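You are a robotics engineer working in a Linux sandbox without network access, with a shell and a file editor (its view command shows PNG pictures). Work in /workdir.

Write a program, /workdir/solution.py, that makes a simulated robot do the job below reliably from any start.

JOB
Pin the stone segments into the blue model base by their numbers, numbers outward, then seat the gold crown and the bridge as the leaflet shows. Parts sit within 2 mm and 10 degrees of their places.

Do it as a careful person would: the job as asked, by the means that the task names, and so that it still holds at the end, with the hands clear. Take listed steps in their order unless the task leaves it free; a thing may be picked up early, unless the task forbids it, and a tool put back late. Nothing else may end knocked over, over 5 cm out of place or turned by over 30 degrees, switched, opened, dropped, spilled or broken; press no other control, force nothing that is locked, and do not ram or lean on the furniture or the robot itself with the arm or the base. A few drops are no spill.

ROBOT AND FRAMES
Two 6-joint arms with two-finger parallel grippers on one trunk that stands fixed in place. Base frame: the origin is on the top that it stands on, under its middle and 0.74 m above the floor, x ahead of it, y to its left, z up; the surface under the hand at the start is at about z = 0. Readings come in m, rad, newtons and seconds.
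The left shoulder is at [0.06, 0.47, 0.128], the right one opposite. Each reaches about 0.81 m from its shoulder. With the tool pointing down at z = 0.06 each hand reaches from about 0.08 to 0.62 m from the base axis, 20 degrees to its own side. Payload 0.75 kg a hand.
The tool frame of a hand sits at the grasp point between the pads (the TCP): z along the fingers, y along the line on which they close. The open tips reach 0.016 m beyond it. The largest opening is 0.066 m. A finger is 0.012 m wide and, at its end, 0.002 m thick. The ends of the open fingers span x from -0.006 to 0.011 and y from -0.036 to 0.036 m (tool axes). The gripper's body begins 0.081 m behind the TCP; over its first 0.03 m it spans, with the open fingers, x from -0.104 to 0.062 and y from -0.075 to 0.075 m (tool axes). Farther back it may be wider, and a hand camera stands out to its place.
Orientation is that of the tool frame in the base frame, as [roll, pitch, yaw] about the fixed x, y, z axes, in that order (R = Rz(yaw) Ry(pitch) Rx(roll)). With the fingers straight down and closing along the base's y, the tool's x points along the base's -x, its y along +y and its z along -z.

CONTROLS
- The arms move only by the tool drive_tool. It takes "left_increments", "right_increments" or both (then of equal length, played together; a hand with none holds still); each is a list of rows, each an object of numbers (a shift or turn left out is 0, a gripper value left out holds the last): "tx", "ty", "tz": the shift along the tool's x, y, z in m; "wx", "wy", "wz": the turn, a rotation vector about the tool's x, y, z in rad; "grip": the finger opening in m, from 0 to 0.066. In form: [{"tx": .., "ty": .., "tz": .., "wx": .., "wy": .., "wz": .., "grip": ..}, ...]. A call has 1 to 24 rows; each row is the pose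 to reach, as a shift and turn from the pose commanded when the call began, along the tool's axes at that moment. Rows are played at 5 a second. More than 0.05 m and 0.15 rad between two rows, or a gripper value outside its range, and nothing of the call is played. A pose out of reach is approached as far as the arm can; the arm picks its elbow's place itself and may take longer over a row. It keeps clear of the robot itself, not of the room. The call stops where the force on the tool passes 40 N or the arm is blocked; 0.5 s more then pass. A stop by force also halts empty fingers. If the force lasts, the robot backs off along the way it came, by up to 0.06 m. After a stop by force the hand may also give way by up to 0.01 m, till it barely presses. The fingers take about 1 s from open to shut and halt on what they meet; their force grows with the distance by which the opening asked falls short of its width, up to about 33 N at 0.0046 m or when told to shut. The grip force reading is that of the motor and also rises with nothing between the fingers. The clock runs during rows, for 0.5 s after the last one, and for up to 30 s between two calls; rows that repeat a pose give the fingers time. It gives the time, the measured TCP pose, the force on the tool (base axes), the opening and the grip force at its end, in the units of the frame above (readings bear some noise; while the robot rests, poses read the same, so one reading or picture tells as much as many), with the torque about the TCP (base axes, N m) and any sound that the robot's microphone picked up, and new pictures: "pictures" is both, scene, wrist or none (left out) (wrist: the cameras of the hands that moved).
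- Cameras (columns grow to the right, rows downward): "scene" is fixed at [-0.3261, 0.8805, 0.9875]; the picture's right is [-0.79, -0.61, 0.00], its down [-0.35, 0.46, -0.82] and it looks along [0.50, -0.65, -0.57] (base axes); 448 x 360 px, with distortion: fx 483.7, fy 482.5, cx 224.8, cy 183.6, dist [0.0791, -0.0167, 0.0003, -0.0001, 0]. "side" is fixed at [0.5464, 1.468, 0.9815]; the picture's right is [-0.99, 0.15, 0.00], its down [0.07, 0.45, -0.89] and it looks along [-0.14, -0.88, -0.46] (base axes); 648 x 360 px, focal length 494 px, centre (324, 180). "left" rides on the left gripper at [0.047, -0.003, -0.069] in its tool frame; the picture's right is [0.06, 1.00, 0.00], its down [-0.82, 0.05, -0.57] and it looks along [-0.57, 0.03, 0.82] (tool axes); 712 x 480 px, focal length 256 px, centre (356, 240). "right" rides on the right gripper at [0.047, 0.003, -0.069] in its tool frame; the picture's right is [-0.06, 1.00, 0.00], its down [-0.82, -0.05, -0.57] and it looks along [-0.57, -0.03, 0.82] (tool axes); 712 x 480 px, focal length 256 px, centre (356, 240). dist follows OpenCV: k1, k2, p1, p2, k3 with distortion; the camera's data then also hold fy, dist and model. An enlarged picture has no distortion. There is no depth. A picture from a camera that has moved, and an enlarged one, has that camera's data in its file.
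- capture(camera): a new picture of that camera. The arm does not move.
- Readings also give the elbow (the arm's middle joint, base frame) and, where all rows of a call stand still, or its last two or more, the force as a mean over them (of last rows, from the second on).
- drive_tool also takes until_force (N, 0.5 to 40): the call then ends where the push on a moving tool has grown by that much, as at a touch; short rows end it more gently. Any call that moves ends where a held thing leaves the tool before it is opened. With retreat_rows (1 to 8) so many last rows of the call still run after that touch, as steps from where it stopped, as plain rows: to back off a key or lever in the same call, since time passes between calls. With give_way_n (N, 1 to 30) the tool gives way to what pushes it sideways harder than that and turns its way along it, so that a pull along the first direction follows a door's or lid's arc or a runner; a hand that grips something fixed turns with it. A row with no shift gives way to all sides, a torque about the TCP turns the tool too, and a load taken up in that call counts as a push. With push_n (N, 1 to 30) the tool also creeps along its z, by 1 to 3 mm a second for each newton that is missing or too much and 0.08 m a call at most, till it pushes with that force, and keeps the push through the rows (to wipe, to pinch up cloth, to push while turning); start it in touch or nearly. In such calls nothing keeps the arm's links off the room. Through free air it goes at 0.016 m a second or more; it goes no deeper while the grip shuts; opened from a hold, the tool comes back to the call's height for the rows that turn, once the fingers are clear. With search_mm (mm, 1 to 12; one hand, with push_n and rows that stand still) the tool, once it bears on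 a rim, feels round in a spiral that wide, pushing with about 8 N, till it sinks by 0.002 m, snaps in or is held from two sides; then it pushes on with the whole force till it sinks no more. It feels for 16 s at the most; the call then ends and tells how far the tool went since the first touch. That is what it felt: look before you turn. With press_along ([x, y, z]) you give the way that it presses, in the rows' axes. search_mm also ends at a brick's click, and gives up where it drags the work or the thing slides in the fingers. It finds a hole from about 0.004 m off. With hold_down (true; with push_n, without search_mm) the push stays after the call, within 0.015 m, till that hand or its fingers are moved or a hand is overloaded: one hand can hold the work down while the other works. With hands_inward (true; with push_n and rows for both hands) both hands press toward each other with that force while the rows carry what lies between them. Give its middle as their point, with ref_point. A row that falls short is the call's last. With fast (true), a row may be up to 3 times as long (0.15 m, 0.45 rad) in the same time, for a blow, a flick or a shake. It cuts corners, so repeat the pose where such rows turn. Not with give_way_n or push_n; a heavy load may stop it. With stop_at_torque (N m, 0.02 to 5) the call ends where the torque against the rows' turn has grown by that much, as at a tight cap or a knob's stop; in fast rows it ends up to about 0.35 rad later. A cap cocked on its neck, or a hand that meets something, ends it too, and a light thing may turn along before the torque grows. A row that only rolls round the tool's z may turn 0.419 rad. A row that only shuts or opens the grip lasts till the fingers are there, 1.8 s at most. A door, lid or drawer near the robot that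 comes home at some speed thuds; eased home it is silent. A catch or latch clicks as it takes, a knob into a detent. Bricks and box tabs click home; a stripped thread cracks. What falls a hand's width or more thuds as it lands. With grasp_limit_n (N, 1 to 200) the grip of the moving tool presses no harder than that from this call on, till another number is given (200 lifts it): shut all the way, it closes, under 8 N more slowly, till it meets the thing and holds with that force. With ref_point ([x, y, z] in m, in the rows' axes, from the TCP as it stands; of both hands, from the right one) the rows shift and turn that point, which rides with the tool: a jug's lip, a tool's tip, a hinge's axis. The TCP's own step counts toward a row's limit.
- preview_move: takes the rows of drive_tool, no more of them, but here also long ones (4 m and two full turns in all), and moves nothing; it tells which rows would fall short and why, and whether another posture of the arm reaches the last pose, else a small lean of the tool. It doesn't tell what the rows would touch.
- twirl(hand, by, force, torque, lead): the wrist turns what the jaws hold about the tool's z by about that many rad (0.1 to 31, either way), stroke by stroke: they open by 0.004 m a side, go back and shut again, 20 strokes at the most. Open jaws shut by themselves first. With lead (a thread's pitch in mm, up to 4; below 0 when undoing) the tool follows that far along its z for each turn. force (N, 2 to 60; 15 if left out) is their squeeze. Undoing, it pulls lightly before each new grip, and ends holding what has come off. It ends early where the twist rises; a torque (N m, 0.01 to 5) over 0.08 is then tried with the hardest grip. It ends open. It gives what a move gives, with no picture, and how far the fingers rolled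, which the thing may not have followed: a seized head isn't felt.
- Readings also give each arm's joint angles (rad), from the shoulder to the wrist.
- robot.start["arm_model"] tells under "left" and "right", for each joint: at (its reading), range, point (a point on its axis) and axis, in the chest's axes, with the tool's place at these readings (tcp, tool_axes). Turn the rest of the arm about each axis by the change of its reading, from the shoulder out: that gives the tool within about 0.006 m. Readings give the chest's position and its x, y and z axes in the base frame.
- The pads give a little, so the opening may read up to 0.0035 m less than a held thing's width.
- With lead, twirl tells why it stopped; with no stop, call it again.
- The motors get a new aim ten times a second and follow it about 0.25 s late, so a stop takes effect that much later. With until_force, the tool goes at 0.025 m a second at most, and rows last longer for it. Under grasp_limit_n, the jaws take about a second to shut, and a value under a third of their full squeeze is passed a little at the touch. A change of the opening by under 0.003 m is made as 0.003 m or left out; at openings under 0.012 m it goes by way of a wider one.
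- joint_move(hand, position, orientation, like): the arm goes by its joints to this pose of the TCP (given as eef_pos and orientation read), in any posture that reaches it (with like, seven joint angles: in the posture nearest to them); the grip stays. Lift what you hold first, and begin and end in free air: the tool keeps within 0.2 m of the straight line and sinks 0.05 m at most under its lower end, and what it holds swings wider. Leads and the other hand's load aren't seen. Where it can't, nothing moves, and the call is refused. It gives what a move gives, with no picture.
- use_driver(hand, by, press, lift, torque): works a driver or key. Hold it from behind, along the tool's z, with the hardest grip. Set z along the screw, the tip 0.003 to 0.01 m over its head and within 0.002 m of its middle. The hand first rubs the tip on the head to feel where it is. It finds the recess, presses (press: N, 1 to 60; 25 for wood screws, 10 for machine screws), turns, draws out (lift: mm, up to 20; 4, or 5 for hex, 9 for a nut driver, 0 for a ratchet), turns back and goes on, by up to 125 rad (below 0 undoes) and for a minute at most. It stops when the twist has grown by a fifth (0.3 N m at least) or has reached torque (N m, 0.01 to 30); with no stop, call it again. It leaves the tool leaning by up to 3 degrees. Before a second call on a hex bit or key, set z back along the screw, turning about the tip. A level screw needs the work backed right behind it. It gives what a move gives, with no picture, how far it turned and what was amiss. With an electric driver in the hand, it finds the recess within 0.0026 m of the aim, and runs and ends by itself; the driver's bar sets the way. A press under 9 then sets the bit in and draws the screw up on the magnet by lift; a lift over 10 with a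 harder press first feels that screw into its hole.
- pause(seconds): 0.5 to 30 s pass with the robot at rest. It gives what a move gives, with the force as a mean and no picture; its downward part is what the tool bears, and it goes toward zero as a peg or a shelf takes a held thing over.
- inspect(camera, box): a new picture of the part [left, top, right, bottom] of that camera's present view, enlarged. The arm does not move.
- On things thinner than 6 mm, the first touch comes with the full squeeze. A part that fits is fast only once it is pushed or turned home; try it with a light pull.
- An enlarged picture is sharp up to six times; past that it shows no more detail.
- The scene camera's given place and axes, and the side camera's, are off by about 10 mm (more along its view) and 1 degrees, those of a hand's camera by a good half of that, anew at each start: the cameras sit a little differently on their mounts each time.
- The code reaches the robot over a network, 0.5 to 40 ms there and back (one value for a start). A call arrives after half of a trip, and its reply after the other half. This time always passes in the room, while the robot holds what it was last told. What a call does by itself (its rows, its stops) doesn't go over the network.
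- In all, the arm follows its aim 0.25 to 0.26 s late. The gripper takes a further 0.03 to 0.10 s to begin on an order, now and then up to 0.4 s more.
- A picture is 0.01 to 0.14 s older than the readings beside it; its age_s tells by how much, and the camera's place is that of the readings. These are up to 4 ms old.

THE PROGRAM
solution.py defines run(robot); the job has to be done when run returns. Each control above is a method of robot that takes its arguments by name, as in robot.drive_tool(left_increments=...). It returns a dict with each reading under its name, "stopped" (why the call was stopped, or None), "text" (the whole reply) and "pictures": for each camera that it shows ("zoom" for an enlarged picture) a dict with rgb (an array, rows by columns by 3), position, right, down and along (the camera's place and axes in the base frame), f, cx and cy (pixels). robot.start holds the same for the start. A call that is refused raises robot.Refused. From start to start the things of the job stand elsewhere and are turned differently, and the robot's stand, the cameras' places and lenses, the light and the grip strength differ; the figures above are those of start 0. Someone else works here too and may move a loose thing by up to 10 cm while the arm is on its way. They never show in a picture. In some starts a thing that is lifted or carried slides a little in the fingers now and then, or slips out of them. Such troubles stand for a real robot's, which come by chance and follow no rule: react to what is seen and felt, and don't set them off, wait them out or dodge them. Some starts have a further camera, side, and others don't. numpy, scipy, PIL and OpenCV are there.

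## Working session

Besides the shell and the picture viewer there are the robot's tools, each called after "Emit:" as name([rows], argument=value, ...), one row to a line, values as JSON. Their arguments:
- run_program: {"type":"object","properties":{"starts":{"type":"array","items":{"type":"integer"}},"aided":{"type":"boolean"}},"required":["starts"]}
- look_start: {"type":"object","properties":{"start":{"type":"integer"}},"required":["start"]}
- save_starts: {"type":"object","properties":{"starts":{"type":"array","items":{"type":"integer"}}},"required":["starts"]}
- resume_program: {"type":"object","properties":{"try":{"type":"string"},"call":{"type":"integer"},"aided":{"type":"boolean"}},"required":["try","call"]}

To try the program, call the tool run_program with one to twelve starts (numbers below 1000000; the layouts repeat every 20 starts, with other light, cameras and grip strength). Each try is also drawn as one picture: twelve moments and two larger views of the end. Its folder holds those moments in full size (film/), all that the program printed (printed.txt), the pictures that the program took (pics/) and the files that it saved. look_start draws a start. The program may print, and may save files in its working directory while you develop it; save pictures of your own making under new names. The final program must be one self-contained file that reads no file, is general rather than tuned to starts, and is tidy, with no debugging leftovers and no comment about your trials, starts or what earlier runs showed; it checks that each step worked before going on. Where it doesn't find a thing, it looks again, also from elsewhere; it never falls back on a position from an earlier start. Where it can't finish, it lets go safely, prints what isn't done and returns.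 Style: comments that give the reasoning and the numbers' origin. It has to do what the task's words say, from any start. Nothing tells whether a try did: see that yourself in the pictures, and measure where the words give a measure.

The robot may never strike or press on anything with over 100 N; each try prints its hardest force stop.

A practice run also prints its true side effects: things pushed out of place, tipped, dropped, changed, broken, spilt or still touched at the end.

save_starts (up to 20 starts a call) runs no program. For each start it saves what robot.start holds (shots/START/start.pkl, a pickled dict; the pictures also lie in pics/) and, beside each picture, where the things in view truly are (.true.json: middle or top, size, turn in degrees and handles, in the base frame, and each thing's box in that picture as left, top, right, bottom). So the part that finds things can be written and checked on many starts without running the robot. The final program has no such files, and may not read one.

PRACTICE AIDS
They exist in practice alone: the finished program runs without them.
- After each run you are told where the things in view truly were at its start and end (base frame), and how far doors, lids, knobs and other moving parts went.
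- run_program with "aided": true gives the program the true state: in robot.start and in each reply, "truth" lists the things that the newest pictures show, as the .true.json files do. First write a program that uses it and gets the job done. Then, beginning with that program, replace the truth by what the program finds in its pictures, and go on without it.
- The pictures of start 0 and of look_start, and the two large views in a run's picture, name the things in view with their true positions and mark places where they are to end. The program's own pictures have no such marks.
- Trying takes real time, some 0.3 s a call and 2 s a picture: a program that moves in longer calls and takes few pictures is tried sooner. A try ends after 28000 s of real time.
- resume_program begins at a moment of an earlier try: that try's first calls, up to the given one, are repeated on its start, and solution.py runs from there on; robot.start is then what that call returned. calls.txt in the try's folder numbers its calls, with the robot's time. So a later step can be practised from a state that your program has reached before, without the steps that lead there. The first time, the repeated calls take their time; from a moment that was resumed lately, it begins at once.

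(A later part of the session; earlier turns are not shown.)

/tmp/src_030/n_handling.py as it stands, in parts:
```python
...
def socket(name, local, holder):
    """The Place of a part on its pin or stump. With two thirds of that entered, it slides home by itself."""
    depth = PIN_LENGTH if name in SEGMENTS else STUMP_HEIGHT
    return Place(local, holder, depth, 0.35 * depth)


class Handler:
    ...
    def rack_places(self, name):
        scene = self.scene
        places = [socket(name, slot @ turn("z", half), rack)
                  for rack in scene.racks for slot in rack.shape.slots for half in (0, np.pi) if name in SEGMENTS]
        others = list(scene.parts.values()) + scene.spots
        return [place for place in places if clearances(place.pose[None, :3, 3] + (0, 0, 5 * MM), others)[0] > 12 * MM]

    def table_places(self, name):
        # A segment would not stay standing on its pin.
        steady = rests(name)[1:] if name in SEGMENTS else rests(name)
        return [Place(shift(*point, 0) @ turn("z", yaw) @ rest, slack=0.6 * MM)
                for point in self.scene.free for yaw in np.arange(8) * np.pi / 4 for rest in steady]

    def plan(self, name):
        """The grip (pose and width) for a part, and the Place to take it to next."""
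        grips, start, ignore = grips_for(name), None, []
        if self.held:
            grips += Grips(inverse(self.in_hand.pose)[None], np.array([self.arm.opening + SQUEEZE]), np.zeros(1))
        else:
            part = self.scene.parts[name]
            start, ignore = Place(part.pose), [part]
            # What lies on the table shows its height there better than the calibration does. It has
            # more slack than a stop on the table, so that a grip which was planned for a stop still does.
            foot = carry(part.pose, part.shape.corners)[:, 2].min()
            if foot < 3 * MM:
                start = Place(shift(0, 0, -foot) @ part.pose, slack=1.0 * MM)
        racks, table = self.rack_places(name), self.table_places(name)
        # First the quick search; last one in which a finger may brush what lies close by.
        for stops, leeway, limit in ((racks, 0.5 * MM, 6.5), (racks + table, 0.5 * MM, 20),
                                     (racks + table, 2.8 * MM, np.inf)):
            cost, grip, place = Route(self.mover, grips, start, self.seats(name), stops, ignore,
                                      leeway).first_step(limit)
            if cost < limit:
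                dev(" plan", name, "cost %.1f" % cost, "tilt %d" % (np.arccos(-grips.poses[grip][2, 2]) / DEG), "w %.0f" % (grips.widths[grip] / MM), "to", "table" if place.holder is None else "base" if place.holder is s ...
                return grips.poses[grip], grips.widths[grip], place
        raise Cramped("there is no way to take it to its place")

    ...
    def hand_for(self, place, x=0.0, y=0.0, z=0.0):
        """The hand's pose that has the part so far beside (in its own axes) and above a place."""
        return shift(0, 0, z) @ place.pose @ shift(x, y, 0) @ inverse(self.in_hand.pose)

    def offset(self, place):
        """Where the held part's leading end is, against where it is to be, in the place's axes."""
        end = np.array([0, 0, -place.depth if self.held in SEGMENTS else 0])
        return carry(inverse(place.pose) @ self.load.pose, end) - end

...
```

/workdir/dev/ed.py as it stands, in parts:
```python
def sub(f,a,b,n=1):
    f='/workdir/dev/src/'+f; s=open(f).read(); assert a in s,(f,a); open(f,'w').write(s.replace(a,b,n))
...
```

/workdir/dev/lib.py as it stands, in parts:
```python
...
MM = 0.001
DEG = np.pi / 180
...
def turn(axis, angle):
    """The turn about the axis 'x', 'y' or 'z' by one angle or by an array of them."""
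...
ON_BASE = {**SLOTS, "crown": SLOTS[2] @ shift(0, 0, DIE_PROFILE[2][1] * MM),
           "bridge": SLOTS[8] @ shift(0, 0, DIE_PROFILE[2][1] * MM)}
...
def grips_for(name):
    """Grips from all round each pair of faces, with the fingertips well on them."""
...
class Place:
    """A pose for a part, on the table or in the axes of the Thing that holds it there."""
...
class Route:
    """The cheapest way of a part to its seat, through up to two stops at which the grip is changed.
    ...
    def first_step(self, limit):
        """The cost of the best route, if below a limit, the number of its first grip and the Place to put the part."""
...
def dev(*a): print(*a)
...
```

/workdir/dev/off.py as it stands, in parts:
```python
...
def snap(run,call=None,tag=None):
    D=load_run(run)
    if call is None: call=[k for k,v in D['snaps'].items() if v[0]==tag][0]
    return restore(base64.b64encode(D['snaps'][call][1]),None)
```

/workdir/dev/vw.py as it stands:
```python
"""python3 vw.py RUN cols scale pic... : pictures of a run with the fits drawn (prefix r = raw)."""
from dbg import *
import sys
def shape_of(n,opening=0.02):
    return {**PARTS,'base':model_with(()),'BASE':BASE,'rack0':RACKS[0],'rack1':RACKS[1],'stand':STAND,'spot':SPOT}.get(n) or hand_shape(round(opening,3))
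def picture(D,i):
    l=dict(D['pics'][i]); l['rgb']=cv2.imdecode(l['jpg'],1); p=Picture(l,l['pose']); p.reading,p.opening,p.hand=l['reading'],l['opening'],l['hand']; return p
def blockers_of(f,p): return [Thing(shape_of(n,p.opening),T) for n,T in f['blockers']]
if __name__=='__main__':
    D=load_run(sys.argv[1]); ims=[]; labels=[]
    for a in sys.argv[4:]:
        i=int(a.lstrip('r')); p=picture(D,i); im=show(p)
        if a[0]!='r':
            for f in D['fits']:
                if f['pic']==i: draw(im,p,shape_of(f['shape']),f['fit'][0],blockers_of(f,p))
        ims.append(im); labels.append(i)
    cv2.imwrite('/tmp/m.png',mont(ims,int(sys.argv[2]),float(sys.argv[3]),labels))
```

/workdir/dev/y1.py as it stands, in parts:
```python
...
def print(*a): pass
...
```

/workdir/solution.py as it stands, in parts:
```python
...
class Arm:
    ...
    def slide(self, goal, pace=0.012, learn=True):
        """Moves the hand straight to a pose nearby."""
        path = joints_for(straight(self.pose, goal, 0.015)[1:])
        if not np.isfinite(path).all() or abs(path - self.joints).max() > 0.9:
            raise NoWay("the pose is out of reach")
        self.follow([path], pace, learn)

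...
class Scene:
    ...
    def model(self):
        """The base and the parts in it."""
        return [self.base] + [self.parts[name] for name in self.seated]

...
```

View /tmp/m.png

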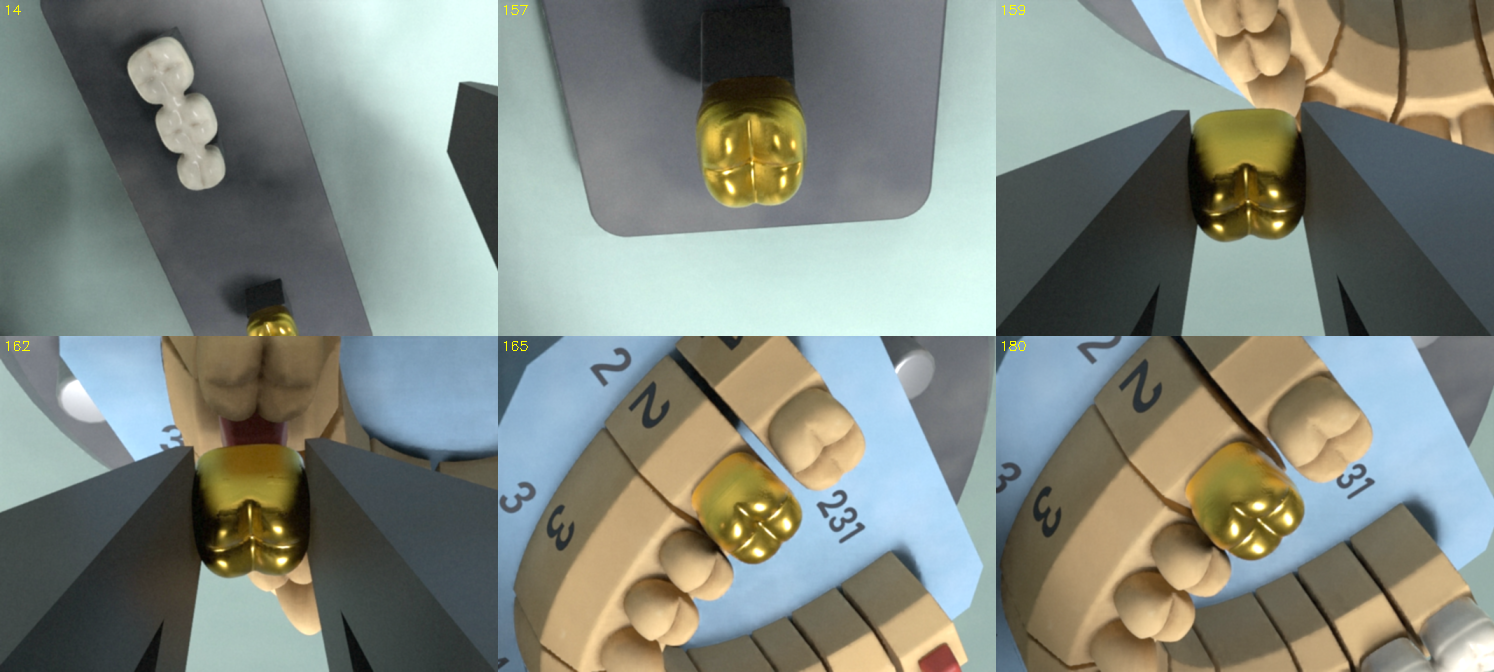

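```bash
cd /workdir/dev && cat off.py; grep -n "snapshot(" src/*.py; sed -n '/^class Place/,$p' src/l_planning.py | grep -v "# dev$"; sed -n '/def install/,/def [a-z_]*(/p' src/n_handling.py; grep -n "SNAP" ../runs/030_start29/dev.txt | tail -6
```

```text
"""offline access to snapshots"""
from dbg import *
import lib
exec(open('/workdir/dev/xdev.py').read().split('_look=Arm.look')[0].replace('def fmt','def _fmt').replace('def dev(','def _dev(').replace('def devfit(','def _devfit('))
_x=open('/workdir/dev/xdev.py').read(); exec('class Tap: pass\n'+_x[_x.index('import io, base64'):_x.index('_follow=Arm.follow')])
def snap(run,call=None,tag=None):
    D=load_run(run)
    if call is None: call=[k for k,v in D['snaps'].items() if v[0]==tag][0]
    return restore(base64.b64encode(D['snaps'][call][1]),None)
src/n_handling.py:181:        snapshot((self, place), "insert %s" % self.held)  # dev
src/o_job.py:56:                snapshot(self, "install %s" % name)  # dev
src/o_job.py:65:        snapshot(self, "final")  # dev
src/o_job.py:105:                snapshot(self, "trouble")  # dev
class Place:
    """A pose for a part, on the table or in the axes of the Thing that holds it there."""
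    local: np.ndarray
    holder: Thing = None
    depth: float = 0.0      # how far the pin or the stump goes in
    slack: float = 0.0      # how far above it the part may be let go

    @property
    def pose(self):
        return self.local if self.holder is None else self.holder.pose @ self.local

    @property
    def poised(self):
        """The height from which a part is aimed: a pin just over its slot, a cap just over the teeth beside it."""
        return max(self.depth + 1.8 * MM, 9 * MM)

    @property
    def approach(self):
        """The height at which a part arrives: a pin has to pass over the teeth, too."""
        return HOVER + 2 * self.slack


class Route:
    """The cheapest way of a part to its seat, through up to two stops at which the grip is changed.

    The costs of each grip at each place begin as hopeful ones, from the arm's posture alone.
    Only those on the best route are checked for room, until that route stays the best.
    """
    STOP_COST = 3.0

    def __init__(self, mover, grips, start, seats, stops, ignore, leeway):
        """Without a start (a Place), the part is in the hand by the last of the grips.

        The leeway is how much of the margins round things may be used up.
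        """
        self.mover, self.grips, self.start, self.ignore, self.leeway = mover, grips, start, ignore, leeway
        self.places = seats + stops + ([start] if start else [])
        self.seats, self.stops = np.arange(len(seats)), len(seats) + np.arange(len(stops))
        poses = np.array([shift(0, 0, place.slack) @ place.pose for place in self.places])
        self.hands = poses[:, None] @ grips.poses
        self.costs = np.full(self.hands.shape[:2], np.inf)
        # Leant by over 60 degrees, the hand's body would meet the table.
        upright = self.hands[..., 2, 2] < -0.5
        self.costs[upright] = self.posture_costs(self.hands[upright])
        # From low down, the camera sees a rack edge on and a die face on, and misjudges both by over a millimetre.
        eye_level = carry(grips.poses, mover.arm.camera[:3, 3])[:, 2]
        lowness = np.clip((55 * MM - eye_level) / (20 * MM), 0, 1)
        for stop in self.stops:
            self.costs[stop] += 2.5 * lowness * (self.places[stop].holder is not None)
        self.checks = np.zeros(self.costs.shape, int)

    def posture_costs(self, hands):
        joints, above = joints_for(hands), joints_for(raised(hands, HOVER + 8 * MM))
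        corners = hand_points(0.022)[ConvexHull(hand_points(0.022)).vertices]
        height = (hands[:, 2, :3] @ corners.T + hands[:, 2, 3:] + allowance(corners)).min(1) - TABLE_MARGIN
        # Within 0.12 m of the shoulder's axis, the robot may or may not let the fingers' rail pass.
        inmost = np.linalg.norm(carry(hands, HAND_BODY[0].corners)[..., :2] - SHOULDER[:2], axis=-1).min(1)
        usable = self.mover.possible(joints) & self.mover.possible(above) & (height > -self.leeway)
        spare = np.minimum(joints - JOINT_LOW, JOINT_HIGH - joints).min(1)
        costs = (0.6 * np.arccos(-hands[:, 2, 2].clip(-1, 1)) ** 3 + 4 * np.maximum(0.2 - spare, 0)
                 + 50 * np.maximum(0.12 - inmost, 0) + 1.5 * self.mover.failures_near(above))
        return np.where(usable, costs, np.inf)

    def check(self, place, grip):
        """Adds the cost of tight room to a grip at a place; the second time, it asks the robot."""
        hand = self.hands[place, grip]
        self.checks[place, grip] += 1
        if self.checks[place, grip] == 1:
            spare = SPARE_OPENING / 2 if place in self.seats or self.leeway > MM else SPARE_OPENING
            room = room_to_work(self.mover, hand, self.grips.widths[grip], spare, self.ignore)
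            self.costs[place, grip] += 0.8 * max(1 - room / MM, 0) ** 1.5 if room > -self.leeway else np.inf
            hopeless = room < -self.leeway - 6 * MM
        else:
            hopeless = not self.mover.is_allowed(hand, 12 * MM - 3 * self.leeway)
        if hopeless:    # then moving the fingertips a little won't help
            turned_alike = abs(self.grips.poses[:, :3, :3] - self.grips.poses[grip, :3, :3]).max((1, 2)) < 1e-6
            self.costs[place, turned_alike] = np.inf

    def cheapest(self):
        """The cost of the best route by the costs so far, and its steps: (place, grip) to take and to put."""
        taking = self.costs + self.grips.costs
        seat = self.seats[self.costs[self.seats].argmin(0)]
        onward, stages = self.costs[self.seats].min(0), []
        for _ in range(2 if len(self.stops) else 0):
            totals = taking[self.stops] + onward
            via = self.costs[self.stops] + totals.min(1)[:, None] + self.STOP_COST
            stages.append((via.min(0) < onward, via.argmin(0), totals.argmin(1)))
            onward = np.minimum(onward, via.min(0))
        if self.start:
            grip = np.argmin(taking[-1] + onward)
            cost, steps = taking[-1, grip] + onward[grip], [(len(self.places) - 1, grip)]
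        else:
            grip, cost, steps = len(onward) - 1, onward[-1], []
        for stopping, stop_for, grip_from in reversed(stages):
            if stopping[grip]:
                stop = stop_for[grip]
                steps += [(self.stops[stop], grip), (self.stops[stop], grip_from[stop])]
                grip = grip_from[stop]
        return cost, steps + [(seat[grip], grip)]

    def first_step(self, limit):
        """The cost of the best route, if below a limit, the number of its first grip and the Place to put the part."""
        for _ in range(2500):
            cost, steps = self.cheapest()
            if not cost < limit:
                break
            least = min(self.checks[step] for step in steps)
            if least == 2:
                place, grip = steps[1 if self.start else 0]
                return cost, grip, self.places[place]
            for step in steps:
                if self.checks[step] == least:
                    self.check(*step)
        return np.inf, None, None
    def install(self, name):
        """Takes a part to its seat, changing the grip on the way if need be."""
        place = None
        for _ in range(12):
            try:
                if not self.held:
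                    grip, width, place = self.plan(name)
                    self.pick(name, grip, width)
                if not place or not self.suits(place):
                    place = self.plan(name)[2]
                self.put(place)
                if place.holder is self.scene.base:
                    return
            except NoWay as reason:
                place = None
                dev("NOWAY", reason)  # dev
                print(f"Planning anew for part {name}: {reason}.")
            except Cramped:
                if not self.held and not self.scene.parts[name].holder:
                    self.drag(name)
                raise
        raise Trouble("no grip suits its place")
274: 595  821s p151 SNAP insert 9
286: 608  835s p156 SNAP install crown
293: 629  864s p160 SNAP insert crown
305: 645  880s p165 SNAP install bridge
312: 666  909s p169 SNAP insert bridge
324: 681  925s p174 SNAP final
```

```bash
cd /workdir/dev && python3 build.py && cat > t_crown.py <<'EOF'
from off import *
import glob,os,lib
lib.dev=lambda *a: None
for r in sorted(glob.glob('../runs/029_*')+glob.glob('../runs/030_*')):
    n=os.path.basename(r)
    try: J=snap(n,tag='install crown')
    except Exception as e: print(n,'ERR',e); continue
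    H=J.handler; H.mover.is_allowed=lambda hand,room=0: True
    part=H.scene.parts['crown']; grips=grips_for('crown'); out=[]
    for halves in ((0,np.pi),(0,)):
        seats=[socket('crown',ON_BASE['crown']@turn('z',h),H.scene.base) for h in halves]
        c,g,p=Route(H.mover,grips,Place(part.pose),seats,[],[part],0.5*MM).first_step(20)
        out.append('%.1f tilt %d'%(c,np.arccos(-grips.poses[g][2,2])/DEG) if g is not None else 'none')
    print(n,out,flush=True)
EOF
python3 t_crown.py; sed -n '/def suits/,/^    def [a-z_]*(self, [a-z]*, /p' src/n_handling.py | head -20; grep -n "seats(" src/*.py
```

```text
029_start20 ['2.6 tilt 11', '2.6 tilt 11']
029_start21 ['2.0 tilt 0', '2.0 tilt 0']
029_start22 ['2.2 tilt 0', '2.2 tilt 0']
029_start23 ['2.1 tilt 0', '2.1 tilt 0']
029_start24 ['2.1 tilt 0', '2.1 tilt 0']
029_start25 ['2.0 tilt 0', '2.0 tilt 0']
029_start26 ['2.0 tilt 0', '2.0 tilt 0']
029_start27 ['2.2 tilt 11', '2.2 tilt 11']
029_start28 ['1.7 tilt 25', '1.8 tilt 25']
029_start30 ['2.1 tilt 0', '2.1 tilt 0']
029_start32 ['2.4 tilt 0', '2.4 tilt 0']
029_start34 ['2.0 tilt 0', '2.0 tilt 0']
030_start29 ['1.8 tilt 25', '1.9 tilt 25']
030_start31 ['2.0 tilt 11', '2.0 tilt 11']
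030_start33 ['2.1 tilt 0', '2.2 tilt 11']
030_start35 ['2.2 tilt 0', '2.2 tilt 0']
030_start36 ['2.2 tilt 0', '2.3 tilt 11']
030_start37 ['2.2 tilt 0', '2.2 tilt 0']
030_start38 ['2.1 tilt 0', '2.1 tilt 0']
030_start39 ['2.0 tilt 0', '2.0 tilt 0']
    def suits(self, place):
        """Whether the grip, as it has turned out, leaves the hand room at a place."""
        hand, width = self.hand_for(place, z=place.slack), self.arm.opening + SQUEEZE
        return (room_to_work(self.mover, hand, width, SPARE_OPENING / 2, []) > -1.2 * MM
                and self.mover.is_allowed(self.hand_for(place), 3 * MM))

    def install(self, name):
        """Takes a part to its seat, changing the grip on the way if need be."""
        place = None
        for _ in range(12):
            try:
                if not self.held:
                    grip, width, place = self.plan(name)
                    self.pick(name, grip, width)
                if not place or not self.suits(place):
                    place = self.plan(name)[2]
                self.put(place)
                if place.holder is self.scene.base:
                    return
            except NoWay as reason:
src/n_handling.py:25:    def seats(self, name):
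src/n_handling.py:59:            cost, grip, place = Route(self.mover, grips, start, self.seats(name), stops, ignore,
```

```bash
cd /workdir/dev && python3 - <<'EOF'
from ed import sub
sub('n_handling.py','''    def seats(self, name):
        return [socket''','''    def seats(self, name):
        """A part's Places in the model. The crown is best kept the way round it had on the stand, but fits both."""
        return [socket''')
sub('n_handling.py','''        racks, table = self.rack_places(name), self.table_places(name)
        # First the quick search; last one in which a finger may brush what lies close by.
        for stops, leeway, limit in ((racks, 0.5 * MM, 6.5), (racks + table, 0.5 * MM, 20),
                                     (racks + table, 2.8 * MM, np.inf)):
            cost, grip, place = Route(self.mover, grips, start, self.seats(name), stops, ignore,
                                      leeway).first_step(limit)
''','''        seats, racks, table = self.seats(name), self.rack_places(name), self.table_places(name)
        # First the quick search; last one in which a finger may brush what lies close by.
        for ends, stops, leeway, limit in ((seats[:1], racks, 0.5 * MM, 6.5), (seats, racks + table, 0.5 * MM, 20),
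                                           (seats, racks + table, 2.8 * MM, np.inf)):
            cost, grip, place = Route(self.mover, grips, start, ends, stops, ignore, leeway).first_step(limit)
''')
EOF
python3 build.py final && python3 lint.py && python3 -m py_compile ../solution.py && rm -rf /tmp/src_031 && cp -r src /tmp/src_031 && cp ../solution.py /tmp/final_031.py && md5sum ../solution.py; for s in 33 36 37; do grep -i -E "trouble|lost|slip|NOWAY" ../runs/030_start$s/dev.txt | cut -c1-200; done; grep -n -i -E "#.*(start [0-9]|run [0-9]|trial|earlier|tried|practice)" ../solution.py
```

```text
unused run 2632
unused porcelain 759
undefined ['reason']
long []
trail []
3blank []
maxlen 120 0
ee38a4e67c03364ecd7b3d7237fd1af6  ../solution.py
 475  670s p123 TROUBLE stopped in row 11 (right hand): the held thing left the tool; the commanded pose is now the measured one
 476  671s p123 SNAP trouble
 121  211s p34 TROUBLE there is no way to take it to its place
 122  217s p34 SNAP trouble
 114  211s p34 TROUBLE there is no way to take it to its place
 115  216s p34 SNAP trouble
 741  998s p187 TROUBLE it does not go in
 741  998s p187 SNAP trouble
2583:        # A later step may have upset an earlier one.
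```

```bash
cd /workdir && grep -B9 -A10 "TROUBLE" runs/030_start36/dev.txt | cut -c1-170; echo ======; grep -B26 -A14 "TROUBLE it does not" runs/030_start37/dev.txt | cut -c1-170
```

```text
 103  174s p29  view 3 [0.91] 435 999 False
 106  181s p30  view 3 [0.91 0.96] 1083 999 True
 109  185s p31  view 4 [0.96] 311 3 False
 113  194s p32  view 4 [0.96 0.98] 821 999 True
 117  201s p33  view 5 [0.95] 298 6 False
 121  211s p34  view 5 [0.95 0.92] 794 999 True
 121  211s p34 ['1', '2', '3', '4', '5', '6', '7', '8', 'bridge', 'crown']
 121  211s p34 == 1
 121  211s p34 SNAP install 1
 121  211s p34 TROUBLE there is no way to take it to its place
 122  217s p34 SNAP trouble
 138  234s p39     fit base m1.00 n479 (0.1 0.3 -0.3 | -0.0 0.0 0.1)
 138  234s p39 survey 2 1 2 4 3 -0.586
 141  238s p40  view 1 [0.92] 396 2 False
 145  246s p41  view 1 [0.92 0.95] 738 105 False
 148  251s p42  view 9 [0.96] 440 3 False
 151  255s p43  view 9 [0.95 0.94] 828 21 False
 155  266s p44  view 9 [0.95 0.94 0.95] 1210 91 True
 155  266s p44 ['1', '2', '3', '4', '5', '6', '7', '8', '9', 'bridge', 'crown']
 155  266s p44 == 1
======
 698  943s p181   over [0.4 0.3 9.8]
 699  945s p181   in [-0.5 -1.1  3.9] [-0.2, -1.7, 4.5]
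 702  949s p181   over [0.5 0.4 8.6]
 703  951s p181   in [ 0.3 -0.6  4.1] [0.5, -0.7, 8.3]
 706  955s p181   over [ 0.9 -0.4  9.2]
 707  956s p181   in [ 0.9 -0.8  3.9] [-0.2, -2.3, 10.2]
 709  958s p182     fit base m0.85 n840 (0.1 0.2 -0.1 | 0.2 -0.2 0.1)
 710  958s p183     fit bridge m0.94 n106 (-0.1 -0.0 0.4 | -0.1 0.1 0.4)
 713  962s p183   over [-1.9 -0.1  8.6]
 714  964s p183   in [-1.1  0.9  3.9] [-1.3, -3.4, 8.7]
 716  967s p183   over [ 1.5 -0.1  9.1]
 717  968s p183   in [ 1.4 -0.7  3.5] [1.4, 0.8, 6.3]
 720  972s p183   over [-2.   0.2  9.7]
 721  974s p183   in [-1.8  1.   3.4] [-0.9, 0.4, 9.8]
 723  975s p184     fit base m0.83 n748 (-0.0 -0.0 0.2 | 0.2 -0.4 0.2)
 724  975s p185     fit bridge m0.84 n107 (-0.1 -0.3 0.5 | -0.1 0.7 -0.4)
 726  978s p185   over [ 2.1 -0.4  9.3]
 727  980s p185   in [ 1.6 -0.5  3.9] [-0.1, -1.5, 8.7]
 729  983s p185   over [2.8 0.6 8.4]
 730  984s p185   in [ 1.6 -0.6  3.6] [-1.0, -2.8, 8.4]
 732  987s p185   over [-0.2  0.1  8.4]
 733  989s p185   in [0.6 0.3 3.7] [1.5, 1.4, 7.8]
 735  990s p186     fit base m0.84 n779 (0.2 0.1 -0.3 | 0.3 -0.3 -0.1)
 736  990s p187     fit bridge m0.84 n107 (-0.3 -0.1 0.5 | -0.2 1.6 -0.1)
 739  995s p187   over [-2.8  0.4  9. ]
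 740  996s p187   in [-2.   0.3  4.2] [-0.5, 0.2, 10.2]
 741  998s p187 TROUBLE it does not go in
 741  998s p187 SNAP trouble
 757 1016s p192     fit base m0.83 n920 (0.8 -0.7 0.0 | 0.2 -0.3 -0.2)
 757 1016s p192 survey 2 2 0 4 3 -0.578
 757 1016s p192 ['1', '2', '3', '4', '5', '6', '7', '8', '9', 'crown']
 757 1016s p192 == bridge
 757 1016s p192 SNAP install bridge
 758 1016s p192  plan bridge cost 1.7 tilt 3 w 10 to base
 761 1023s p193     fit bridge m0.85 n105 (-0.2 0.0 0.3 | -0.2 1.1 0.3)
 762 1023s p194     fit base m0.84 n1264 (-0.9 0.6 0.0 | 0.0 -0.2 0.0)
 763 1026s p194 SNAP insert bridge
 764 1026s p195     fit base m0.85 n772 (-0.2 -0.2 0.0 | 0.1 -0.2 0.1)
 765 1026s p196     fit bridge m0.82 n106 (-0.0 0.1 0.0 | -0.2 0.0 0.3)
 765 1026s p196   over [0.2 0.6 9.6]
 766 1028s p196   in [-1.3 -0.9  4.1] [1.2, 0.4, 8.4]
```

```bash
cd /workdir && sed -n '/== bridge/,$p' runs/030_start37/dev.txt | cut -c1-170 | sed -n '1,22p;62,125p'; sed -n '/    def insert/,/    def set_down/p' dev/src/n_handling.py
```

```text
 677  919s p175 == bridge
 677  919s p175 SNAP install bridge
 679  919s p175  plan bridge cost 0.7 tilt 0 w 11 to base
 684  929s p176     fit bridge m0.95 n164 (0.1 -0.5 -0.1 | -0.9 0.1 0.1)
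 688  935s p176  grip 9.3 of 10.6 21.7
 690  937s p177     fit bridge m0.93 n108 (-0.9 0.1 -1.5 | -0.8 -0.0 -2.1)
 694  941s p178     fit bridge m0.92 n108 (-0.0 -0.1 -0.2 | 0.0 0.1 -0.3)
 695  941s p179     fit base m0.85 n1012 (-0.6 0.2 -0.1 | 0.1 -0.2 -0.1)
 696  943s p179 SNAP insert bridge
 697  943s p180     fit base m0.86 n799 (-0.0 0.0 0.4 | 0.3 -0.3 -0.0)
 698  943s p181     fit bridge m0.94 n107 (0.0 0.0 -0.0 | 0.2 0.3 -0.0)
 698  943s p181   over [0.4 0.3 9.8]
 699  945s p181   in [-0.5 -1.1  3.9] [-0.2, -1.7, 4.5]
 702  949s p181   over [0.5 0.4 8.6]
 703  951s p181   in [ 0.3 -0.6  4.1] [0.5, -0.7, 8.3]
 706  955s p181   over [ 0.9 -0.4  9.2]
 707  956s p181   in [ 0.9 -0.8  3.9] [-0.2, -2.3, 10.2]
 709  958s p182     fit base m0.85 n840 (0.1 0.2 -0.1 | 0.2 -0.2 0.1)
 710  958s p183     fit bridge m0.94 n106 (-0.1 -0.0 0.4 | -0.1 0.1 0.4)
 713  962s p183   over [-1.9 -0.1  8.6]
 714  964s p183   in [-1.1  0.9  3.9] [-1.3, -3.4, 8.7]
 716  967s p183   over [ 1.5 -0.1  9.1]
 784 1051s p198   in [-0.2  0.9  0.5] [-0.2, 0.3, -1.9]
 785 1052s p198   down [0.2 0.4 0.7] [-0.6, -1.1, -0.9]
 786 1052s p199     fit bridge m0.88 n106 (-0.2 -0.0 0.4 | -0.0 0.9 -0.1)
 786 1052s p199   seen [-0.   0.3  1.1]
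 792 1061s p200     fit base m0.88 n1567 (0.4 0.2 -0.0 | 0.2 -0.0 -0.1)
 793 1061s p201     fit bridge m0.86 n143 (-0.1 0.2 0.0 | -0.9 0.1 0.6)
 793 1061s p201   check bridge m0.86 (-0.1 0.2 0.0 | -0.9 0.1 0.6) None
 793 1061s p201 == final
 793 1061s p201 SNAP final
 797 1069s p202     fit base m0.86 n1365 (-0.0 -0.4 -0.0 | 0.3 0.0 -0.1)
 798 1069s p203     fit 1 m0.92 n134 (-0.3 0.1 0.8 | -0.7 0.2 1.4)
 798 1069s p203   check 1 m0.92 (-0.3 0.1 0.8 | -0.7 0.2 1.4) 0.92
 799 1069s p204     fit base m0.88 n1311 (0.4 -0.3 0.3 | 0.4 -0.1 0.2)
 800 1069s p205     fit 2 m0.90 n113 (0.2 0.5 0.7 | -0.7 0.4 -0.1)
 800 1069s p205   check 2 m0.90 (0.2 0.5 0.7 | -0.7 0.4 -0.1) 0.89
 801 1069s p206     fit base m0.87 n1399 (-0.1 -0.0 0.0 | 0.3 -0.1 -0.1)
 802 1069s p207     fit crown m0.98 n43 (0.1 -0.1 0.1 | -0.4 0.0 -0.5)
 802 1069s p207   check crown m0.98 (0.1 -0.1 0.1 | -0.4 0.0 -0.5) None
 803 1069s p208     fit base m0.89 n1227 (-0.0 -0.0 0.0 | 0.3 -0.0 -0.1)
 804 1069s p209     fit 3 m0.88 n184 (-0.2 -0.1 -0.3 | -0.4 -0.2 0.4)
 804 1069s p209   check 3 m0.88 (-0.2 -0.1 -0.3 | -0.4 -0.2 0.4) 0.92
 807 1077s p210     fit base m0.83 n1383 (-0.1 0.2 -0.4 | 0.2 -0.2 0.0)
 808 1077s p211     fit 4 m0.85 n178 (0.3 -0.2 0.1 | -0.9 -0.2 0.8)
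 808 1077s p211   check 4 m0.85 (0.3 -0.2 0.1 | -0.9 -0.2 0.8) 0.91
 811 1081s p212     fit base m0.82 n1417 (-0.2 -0.2 0.4 | 0.2 -0.1 -0.2)
 812 1081s p213     fit 5 m0.94 n177 (0.1 -0.5 0.1 | -1.6 0.1 0.8)
 812 1081s p213   check 5 m0.94 (0.1 -0.5 0.1 | -1.6 0.1 0.8) 0.9
 815 1085s p214     fit base m0.85 n1498 (-0.0 0.5 0.2 | 0.2 -0.1 0.1)
 816 1085s p215     fit 6 m0.98 n165 (0.2 0.3 -0.5 | -1.5 -0.1 -0.4)
 816 1085s p215   check 6 m0.98 (0.2 0.3 -0.5 | -1.5 -0.1 -0.4) 0.93
 817 1085s p216     fit base m0.84 n1593 (0.3 -0.3 -0.7 | 0.1 -0.1 -0.2)
 818 1085s p217     fit 7 m0.95 n82 (-0.1 0.3 0.3 | -0.1 0.1 -0.4)
 818 1085s p217   check 7 m0.95 (-0.1 0.3 0.3 | -0.1 0.1 -0.4) 0.9
 819 1085s p218     fit base m0.84 n1644 (0.2 -0.1 0.2 | 0.0 -0.1 0.2)
 820 1085s p219     fit 8 m0.99 n40 (0.1 -0.1 -0.0 | -0.1 -0.1 0.0)
 820 1085s p219   check 8 m0.99 (0.1 -0.1 -0.0 | -0.1 -0.1 0.0) 0.89
 823 1091s p220     fit base m0.88 n1566 (-0.6 -0.1 0.1 | 0.2 0.1 0.2)
 824 1091s p221     fit 9 m0.96 n90 (-0.2 0.4 0.6 | -1.1 0.1 0.4)
 824 1091s p221   check 9 m0.96 (-0.2 0.4 0.6 | -1.1 0.1 0.4) 0.92
 825 1091s p222     fit base m0.88 n1479 (-0.0 0.1 0.1 | 0.1 0.1 -0.0)
 826 1091s p223     fit bridge m0.87 n138 (-0.2 0.2 0.1 | -1.5 0.2 0.5)
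 826 1091s p223   check bridge m0.87 (-0.2 0.2 0.1 | -1.5 0.2 0.5) None
    def insert(self, place):
        """Lowers the held part into its place; where it lands on the rim, it tries beside that."""
        arm, depth = self.arm, place.depth
        end = shift(0, 0, -depth if self.held in SEGMENTS else 0)
        snapshot((self, place), "insert %s" % self.held)  # dev
        drift, across = np.zeros(2), np.linspace(-3, 3, 31) * MM
        # Where the place may truly be, across the pin: pictures err by about a millimetre.
        chances = np.exp(-0.5 * (across / (1.3 * MM)) ** 2)
        for attempt in range(10):
            x = across[chances.argmax()]
            if attempt % 3 == 0:
                self.scout.measure(place.holder, spread(0.6 * MM, (*LEVEL, 0.5 * DEG)), [self.load])
                self.measure_load()
            arm.settle(self.hand_for(place, x, 0, place.poised), self.in_hand.pose @ end,
                       np.array([0.5, 0.8, 1.0]) * MM, tries=4)
            dev("  over", (self.offset(place) / MM).round(1))  # dev
            arm.slide(self.hand_for(place, *((x, 0) - drift), depth - 3.5 * MM), learn=False)
            dev("  in", (self.offset(place) / MM).round(1), arm.reply["right_ft_force"])  # dev
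            drift += 0.5 * (self.offset(place)[:2] - (x, 0))
            # The taper catches from about 0.7 mm off, so a miss rules out that much round where it landed.
            chances *= 1 - 0.75 * np.exp(-0.5 * ((across - self.offset(place)[0]) / (0.55 * MM)) ** 2)
            if self.offset(place)[2] < depth - 1.5 * MM:
                arm.slide(self.hand_for(place, *self.offset(place)[:2] / 2, place.slack - 1 * MM), learn=False)
                dev("  down", (self.offset(place) / MM).round(1), arm.reply["right_ft_force"])  # dev
                self.measure_load()
                dev("  seen", (self.offset(place) / MM).round(1))  # dev
                if self.offset(place)[2] < place.slack + 1.5 * MM:
                    return
            arm.slide(self.hand_for(place, x, 0, place.poised))
        raise Trouble("it does not go in")

    def release(self, place):
        arm, name = self.arm, self.held
        part = Part(PARTS[name], place.pose, holder=place.holder)
        self.hold(None, None)
        arm.set_grip(self.opening_for(arm.pose, arm.opening + SQUEEZE, [], SPARE_OPENING))
        self.scene.parts[name] = part
        arm.slide(raised(arm.pose, HOVER))
        if place.holder is not self.scene.base:
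            self.scout.measure(part, spread(1.5 * MM, 3 * DEG))
            dev("  left", fmt(inverse(place.pose) @ part.pose))  # dev
            # A slot places a part better than one picture does.
            distance, angle = error_of(name, part.pose, place.pose)
            if place.holder and distance < 1.5 * MM and angle < 4 * DEG:
                part.pose = place.pose

    def set_down(self):
```

```bash
cd /workdir/dev && python3 vw.py 030_start37 3 0.7 r180 r181 r183 r185 187 196
```

```text
(no output)
```

View /tmp/m.png

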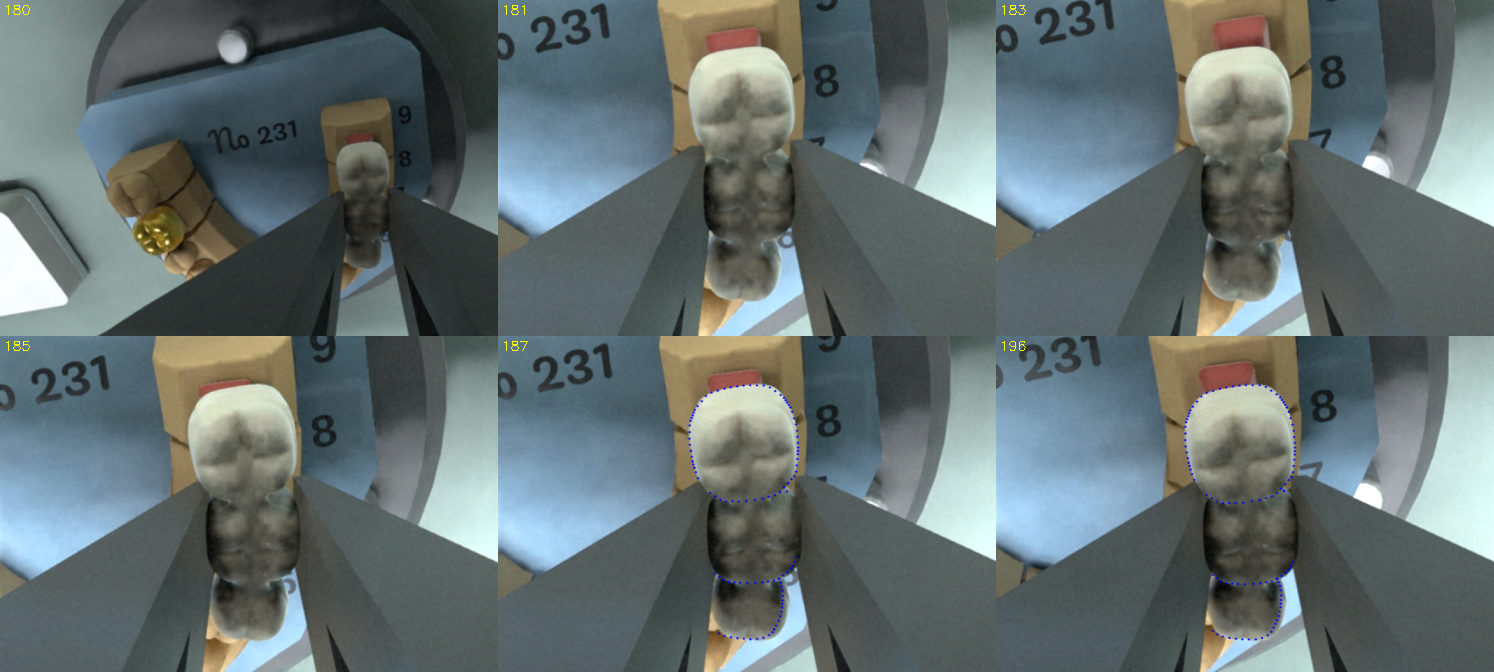

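```bash
cd /workdir && cat > dev/t_land.py <<'EOF'
import re,glob,numpy as np,collections
rows=collections.defaultdict(list); tries=collections.defaultdict(list)
for r in sorted(glob.glob('runs/029_*')+glob.glob('runs/030_*')):
    name=None;n=0
    for l in open(r+'/dev.txt'):
        m=re.search(r'SNAP insert (\w+)',l)
        if m:
            if name: tries[name if not name.isdigit() else 'pin'].append(n)
            name=m.group(1);n=0;ov=None
        m=re.search(r'   over \[(.*?)\]',l)
        if m: ov=np.array(m.group(1).split(),float)
        m=re.search(r'   in \[(.*?)\]',l)
        if m:
            v=np.array(m.group(1).split(),float); n+=1
            depth=11.05 if name.isdigit() else 4.2
            rows[name if not name.isdigit() else 'pin'].append((*ov[:2],*v,v[2]<depth-1.5,n,int(r.split('start')[1])))
    tries[name if not name.isdigit() else 'pin'].append(n)
import matplotlib; matplotlib.use('Agg')
EOF
sed -i '$d' dev/t_land.py; cat >> dev/t_land.py <<'EOF'
for k in rows:
    a=np.array(rows[k]); print(k,len(a),'ok',a[:,5].mean().round(2),'tries',sorted(collections.Counter(tries[k]).items()))
    for lo,hi in ((0,.35),(.35,.65),(.65,.95),(.95,9)):
        s=(abs(a[:,3])>=lo)&(abs(a[:,3])<hi)
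        print('   |y| %.2f-%.2f'%(lo,hi),[ '%d/%d'%(a[s&t,5].sum(),(s&t).sum()) for t in ((a[:,2]<-1),(a[:,2]>=-1)&(a[:,2]<-.45),(abs(a[:,2])<=.45),(a[:,2]>.45)&(a[:,2]<=1),a[:,2]>1)])
a=np.array(rows['bridge']); print(a[:,[7,6,0,1,2,3,4,5]].round(1).tolist())
EOF
python3 dev/t_land.py
```

```text
pin 332 ok 0.83 tries [(0, 1), (1, 230), (2, 32), (3, 7), (4, 3), (5, 1)]
   |y| 0.00-0.35 ['1/4', '28/29', '112/118', '16/20', '3/7']
   |y| 0.35-0.65 ['8/10', '10/10', '56/60', '4/4', '0/5']
   |y| 0.65-0.95 ['1/2', '6/6', '24/25', '6/10', '0/2']
   |y| 0.95-9.00 ['0/5', '0/1', '0/4', '1/3', '0/7']
crown 23 ok 0.87 tries [(1, 18), (2, 1), (3, 1)]
   |y| 0.00-0.35 ['0/0', '0/0', '7/8', '1/1', '0/0']
   |y| 0.35-0.65 ['0/0', '1/1', '7/7', '1/2', '1/1']
   |y| 0.65-0.95 ['0/0', '0/0', '1/1', '0/0', '0/0']
   |y| 0.95-9.00 ['0/0', '1/1', '0/0', '0/0', '0/1']
bridge 38 ok 0.53 tries [(1, 15), (2, 4), (5, 1), (10, 1)]
   |y| 0.00-0.35 ['1/3', '1/1', '4/4', '2/3', '0/1']
   |y| 0.35-0.65 ['0/0', '2/2', '5/6', '2/2', '0/3']
   |y| 0.65-0.95 ['0/2', '0/0', '3/4', '0/1', '0/2']
   |y| 0.95-9.00 ['0/2', '0/1', '0/1', '0/0', '0/0']
[[20.0, 1.0, -0.7, 0.5, 0.6, -0.4, 0.7, 1.0], [21.0, 1.0, -0.2, -0.5, -1.6, -1.6, 4.5, 0.0], [21.0, 2.0, -0.5, 0.3, 0.3, -0.4, 1.5, 1.0], [22.0, 1.0, 0.4, 0.3, -0.1, -0.5, 1.2, 1.0], [23.0, 1.0, 0.3, -0.2, -0.1, -0.2, 0.9, 1.0], [24.0, 1.0, -0.2, 0.7, -0.4, 0.5, 1.5, 1.0], [25.0, 1.0, 0.4, 0.2, -0.3, -0.2, 0.9, 1.0], [26.0, 1.0, -0.3, 0.7, -0.0, -0.5, 1.8, 1.0], [27.0, 1.0, -0.1, -0.6, 0.9, 0.3, 1.0, 1.0], [28.0, 1.0, 0.1, -0.3, -0.2, 0.7, 1.0, 1.0], [30.0, 1.0, -0.3, -0.3, -0.3, -0.7, 0.7, 1.0], [32.0, 1.0, -0.0, -0.2, 0.3, -0.4, 0.8, 1.0], [34.0, 1.0, 0.5, -0.6, 1.3, 0.1, 4.4, 0.0], [34.0, 2.0, -0.7, -0.5, -1.3, 0.3, 0.4, 1.0], [29.0, 1.0, -0.1, -0.5, -0.2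, 0.3, 1.6, 1.0], [31.0, 1.0, 0.2, 0.0, -1.8, -0.1, 4.9, 0.0], [31.0, 2.0, 0.1, -0.6, 0.8, -0.1, 1.1, 1.0], [33.0, 1.0, -0.3, -0.1, -0.5, 0.1, 1.1, 1.0], [35.0, 1.0, 0.4, 0.3, -0.3, -0.2, 0.6, 1.0], [36.0, 1.0, 0.5, -0.3, 2.1, -0.6, 4.4, 0.0], [36.0, 2.0, 0.4, 0.0, -0.7, 0.5, 1.0, 1.0], [37.0, 1.0, 0.4, 0.3, -0.5, -1.1, 3.9, 0.0], [37.0, 2.0, 0.5, 0.4, 0.3, -0.6, 4.1, 0.0], [37.0, 3.0, 0.9, -0.4, 0.9, -0.8, 3.9, 0.0], [37.0, 4.0, -1.9, -0.1, -1.1, 0.9, 3.9, 0.0], [37.0, 5.0, 1.5, -0.1, 1.4, -0.7, 3.5, 0.0], [37.0, 6.0, -2.0, 0.2, -1.8, 1.0, 3.4, 0.0], [37.0, 7.0, 2.1, -0.4, 1.6, -0.5, 3.9, 0.0], [37.0, 8.0, 2.8, 0.6, 1.6, -0.6, 3.6, 0.0], [37.0, 9.0, -0.2, 0.1, 0.6, 0.3, 3.7, 0.0], [37.0, 10.0, -2.8, 0.4, -2.0, 0.3, 4.2, 0.0], [37.0, 1.0, 0.2, 0.6, -1.3, -0.9, 4.1, 0.0], [37.0, 2.0, -0.0, -0.4, 0.3, -1.1, 3.4, 0.0], [37.0, 3.0, 1.2, 0.3, 1.4, -0.9, 4.0, 0.0], [37.0, 4.0, -0.8, -0.2, 0.0, 0.8, 4.0, 0.0], [37.0, 5.0, -0.7, -0.3, -0.2, 0.9, 0.5, 1.0], [38.0, 1.0, 0.4, -0.4, -1.0, -0.6, 1.1, 1.0], [39.0, 1.0, -0.0, 0.2, 0.9, -0.5, 0.8, 1.0]]
```

```bash
cd /workdir/dev && python3 - <<'EOF'
from ed import sub
sub('n_handling.py','''            drift += 0.5 * (self.offset(place)[:2] - (x, 0))
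            # The taper catches from about 0.7 mm off, so a miss rules out that much round where it landed.
            chances *= 1 - 0.75 * np.exp(-0.5 * ((across - self.offset(place)[0]) / (0.55 * MM)) ** 2)
            if self.offset(place)[2] < depth - 1.5 * MM:
                arm.slide(self.hand_for(place, *self.offset(place)[:2] / 2, place.slack - 1 * MM), learn=False)
''','''            landed = self.offset(place)
            drift += 0.5 * (landed[:2] - (x, 0))
            # The taper catches from about 0.7 mm off, so a miss rules out that much round where it landed,
            # unless it was also too far off the other way.
            chances *= 1 - 0.75 * np.exp(-0.5 * ((across - landed[0]) / (0.55 * MM)) ** 2 - (landed[1] / MM) ** 4)
            if landed[2] < depth - 1.5 * MM:
                arm.slide(self.hand_for(place, *landed[:2] / 2, place.slack - 1 * MM), learn=False)
''')
EOF
grep -n -A6 "def offset" src/n_handling.py; python3 build.py final && python3 lint.py && python3 -m py_compile ../solution.py && rm -rf /tmp/src_031 && cp -r src /tmp/src_031 && cp ../solution.py /tmp/final_031.py && md5sum ../solution.py; cat > judge.py <<'EOF'
"""python3 judge.py RUN : printed output of each start"""
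import sys,glob
for r in sorted(glob.glob('/workdir/runs/%s_*'%sys.argv[1])):
    print('==',r.split('/')[-1]); print(open(r+'/printed.txt').read().rstrip()[-1500:])
EOF
```

```text
157:    def offset(self, place):
158-        """Where the held part's leading end is, against where it is to be, in the place's axes."""
159-        end = np.array([0, 0, -place.depth if self.held in SEGMENTS else 0])
160-        return carry(inverse(place.pose) @ self.load.pose, end) - end
161-
162-    def put(self, place):
163-        arm, name = self.arm, self.held
unused run 2634
unused porcelain 759
undefined ['reason']
long []
trail []
3blank []
maxlen 120 0
446f3dc712efe788e591f7871c4b748b  ../solution.py
```

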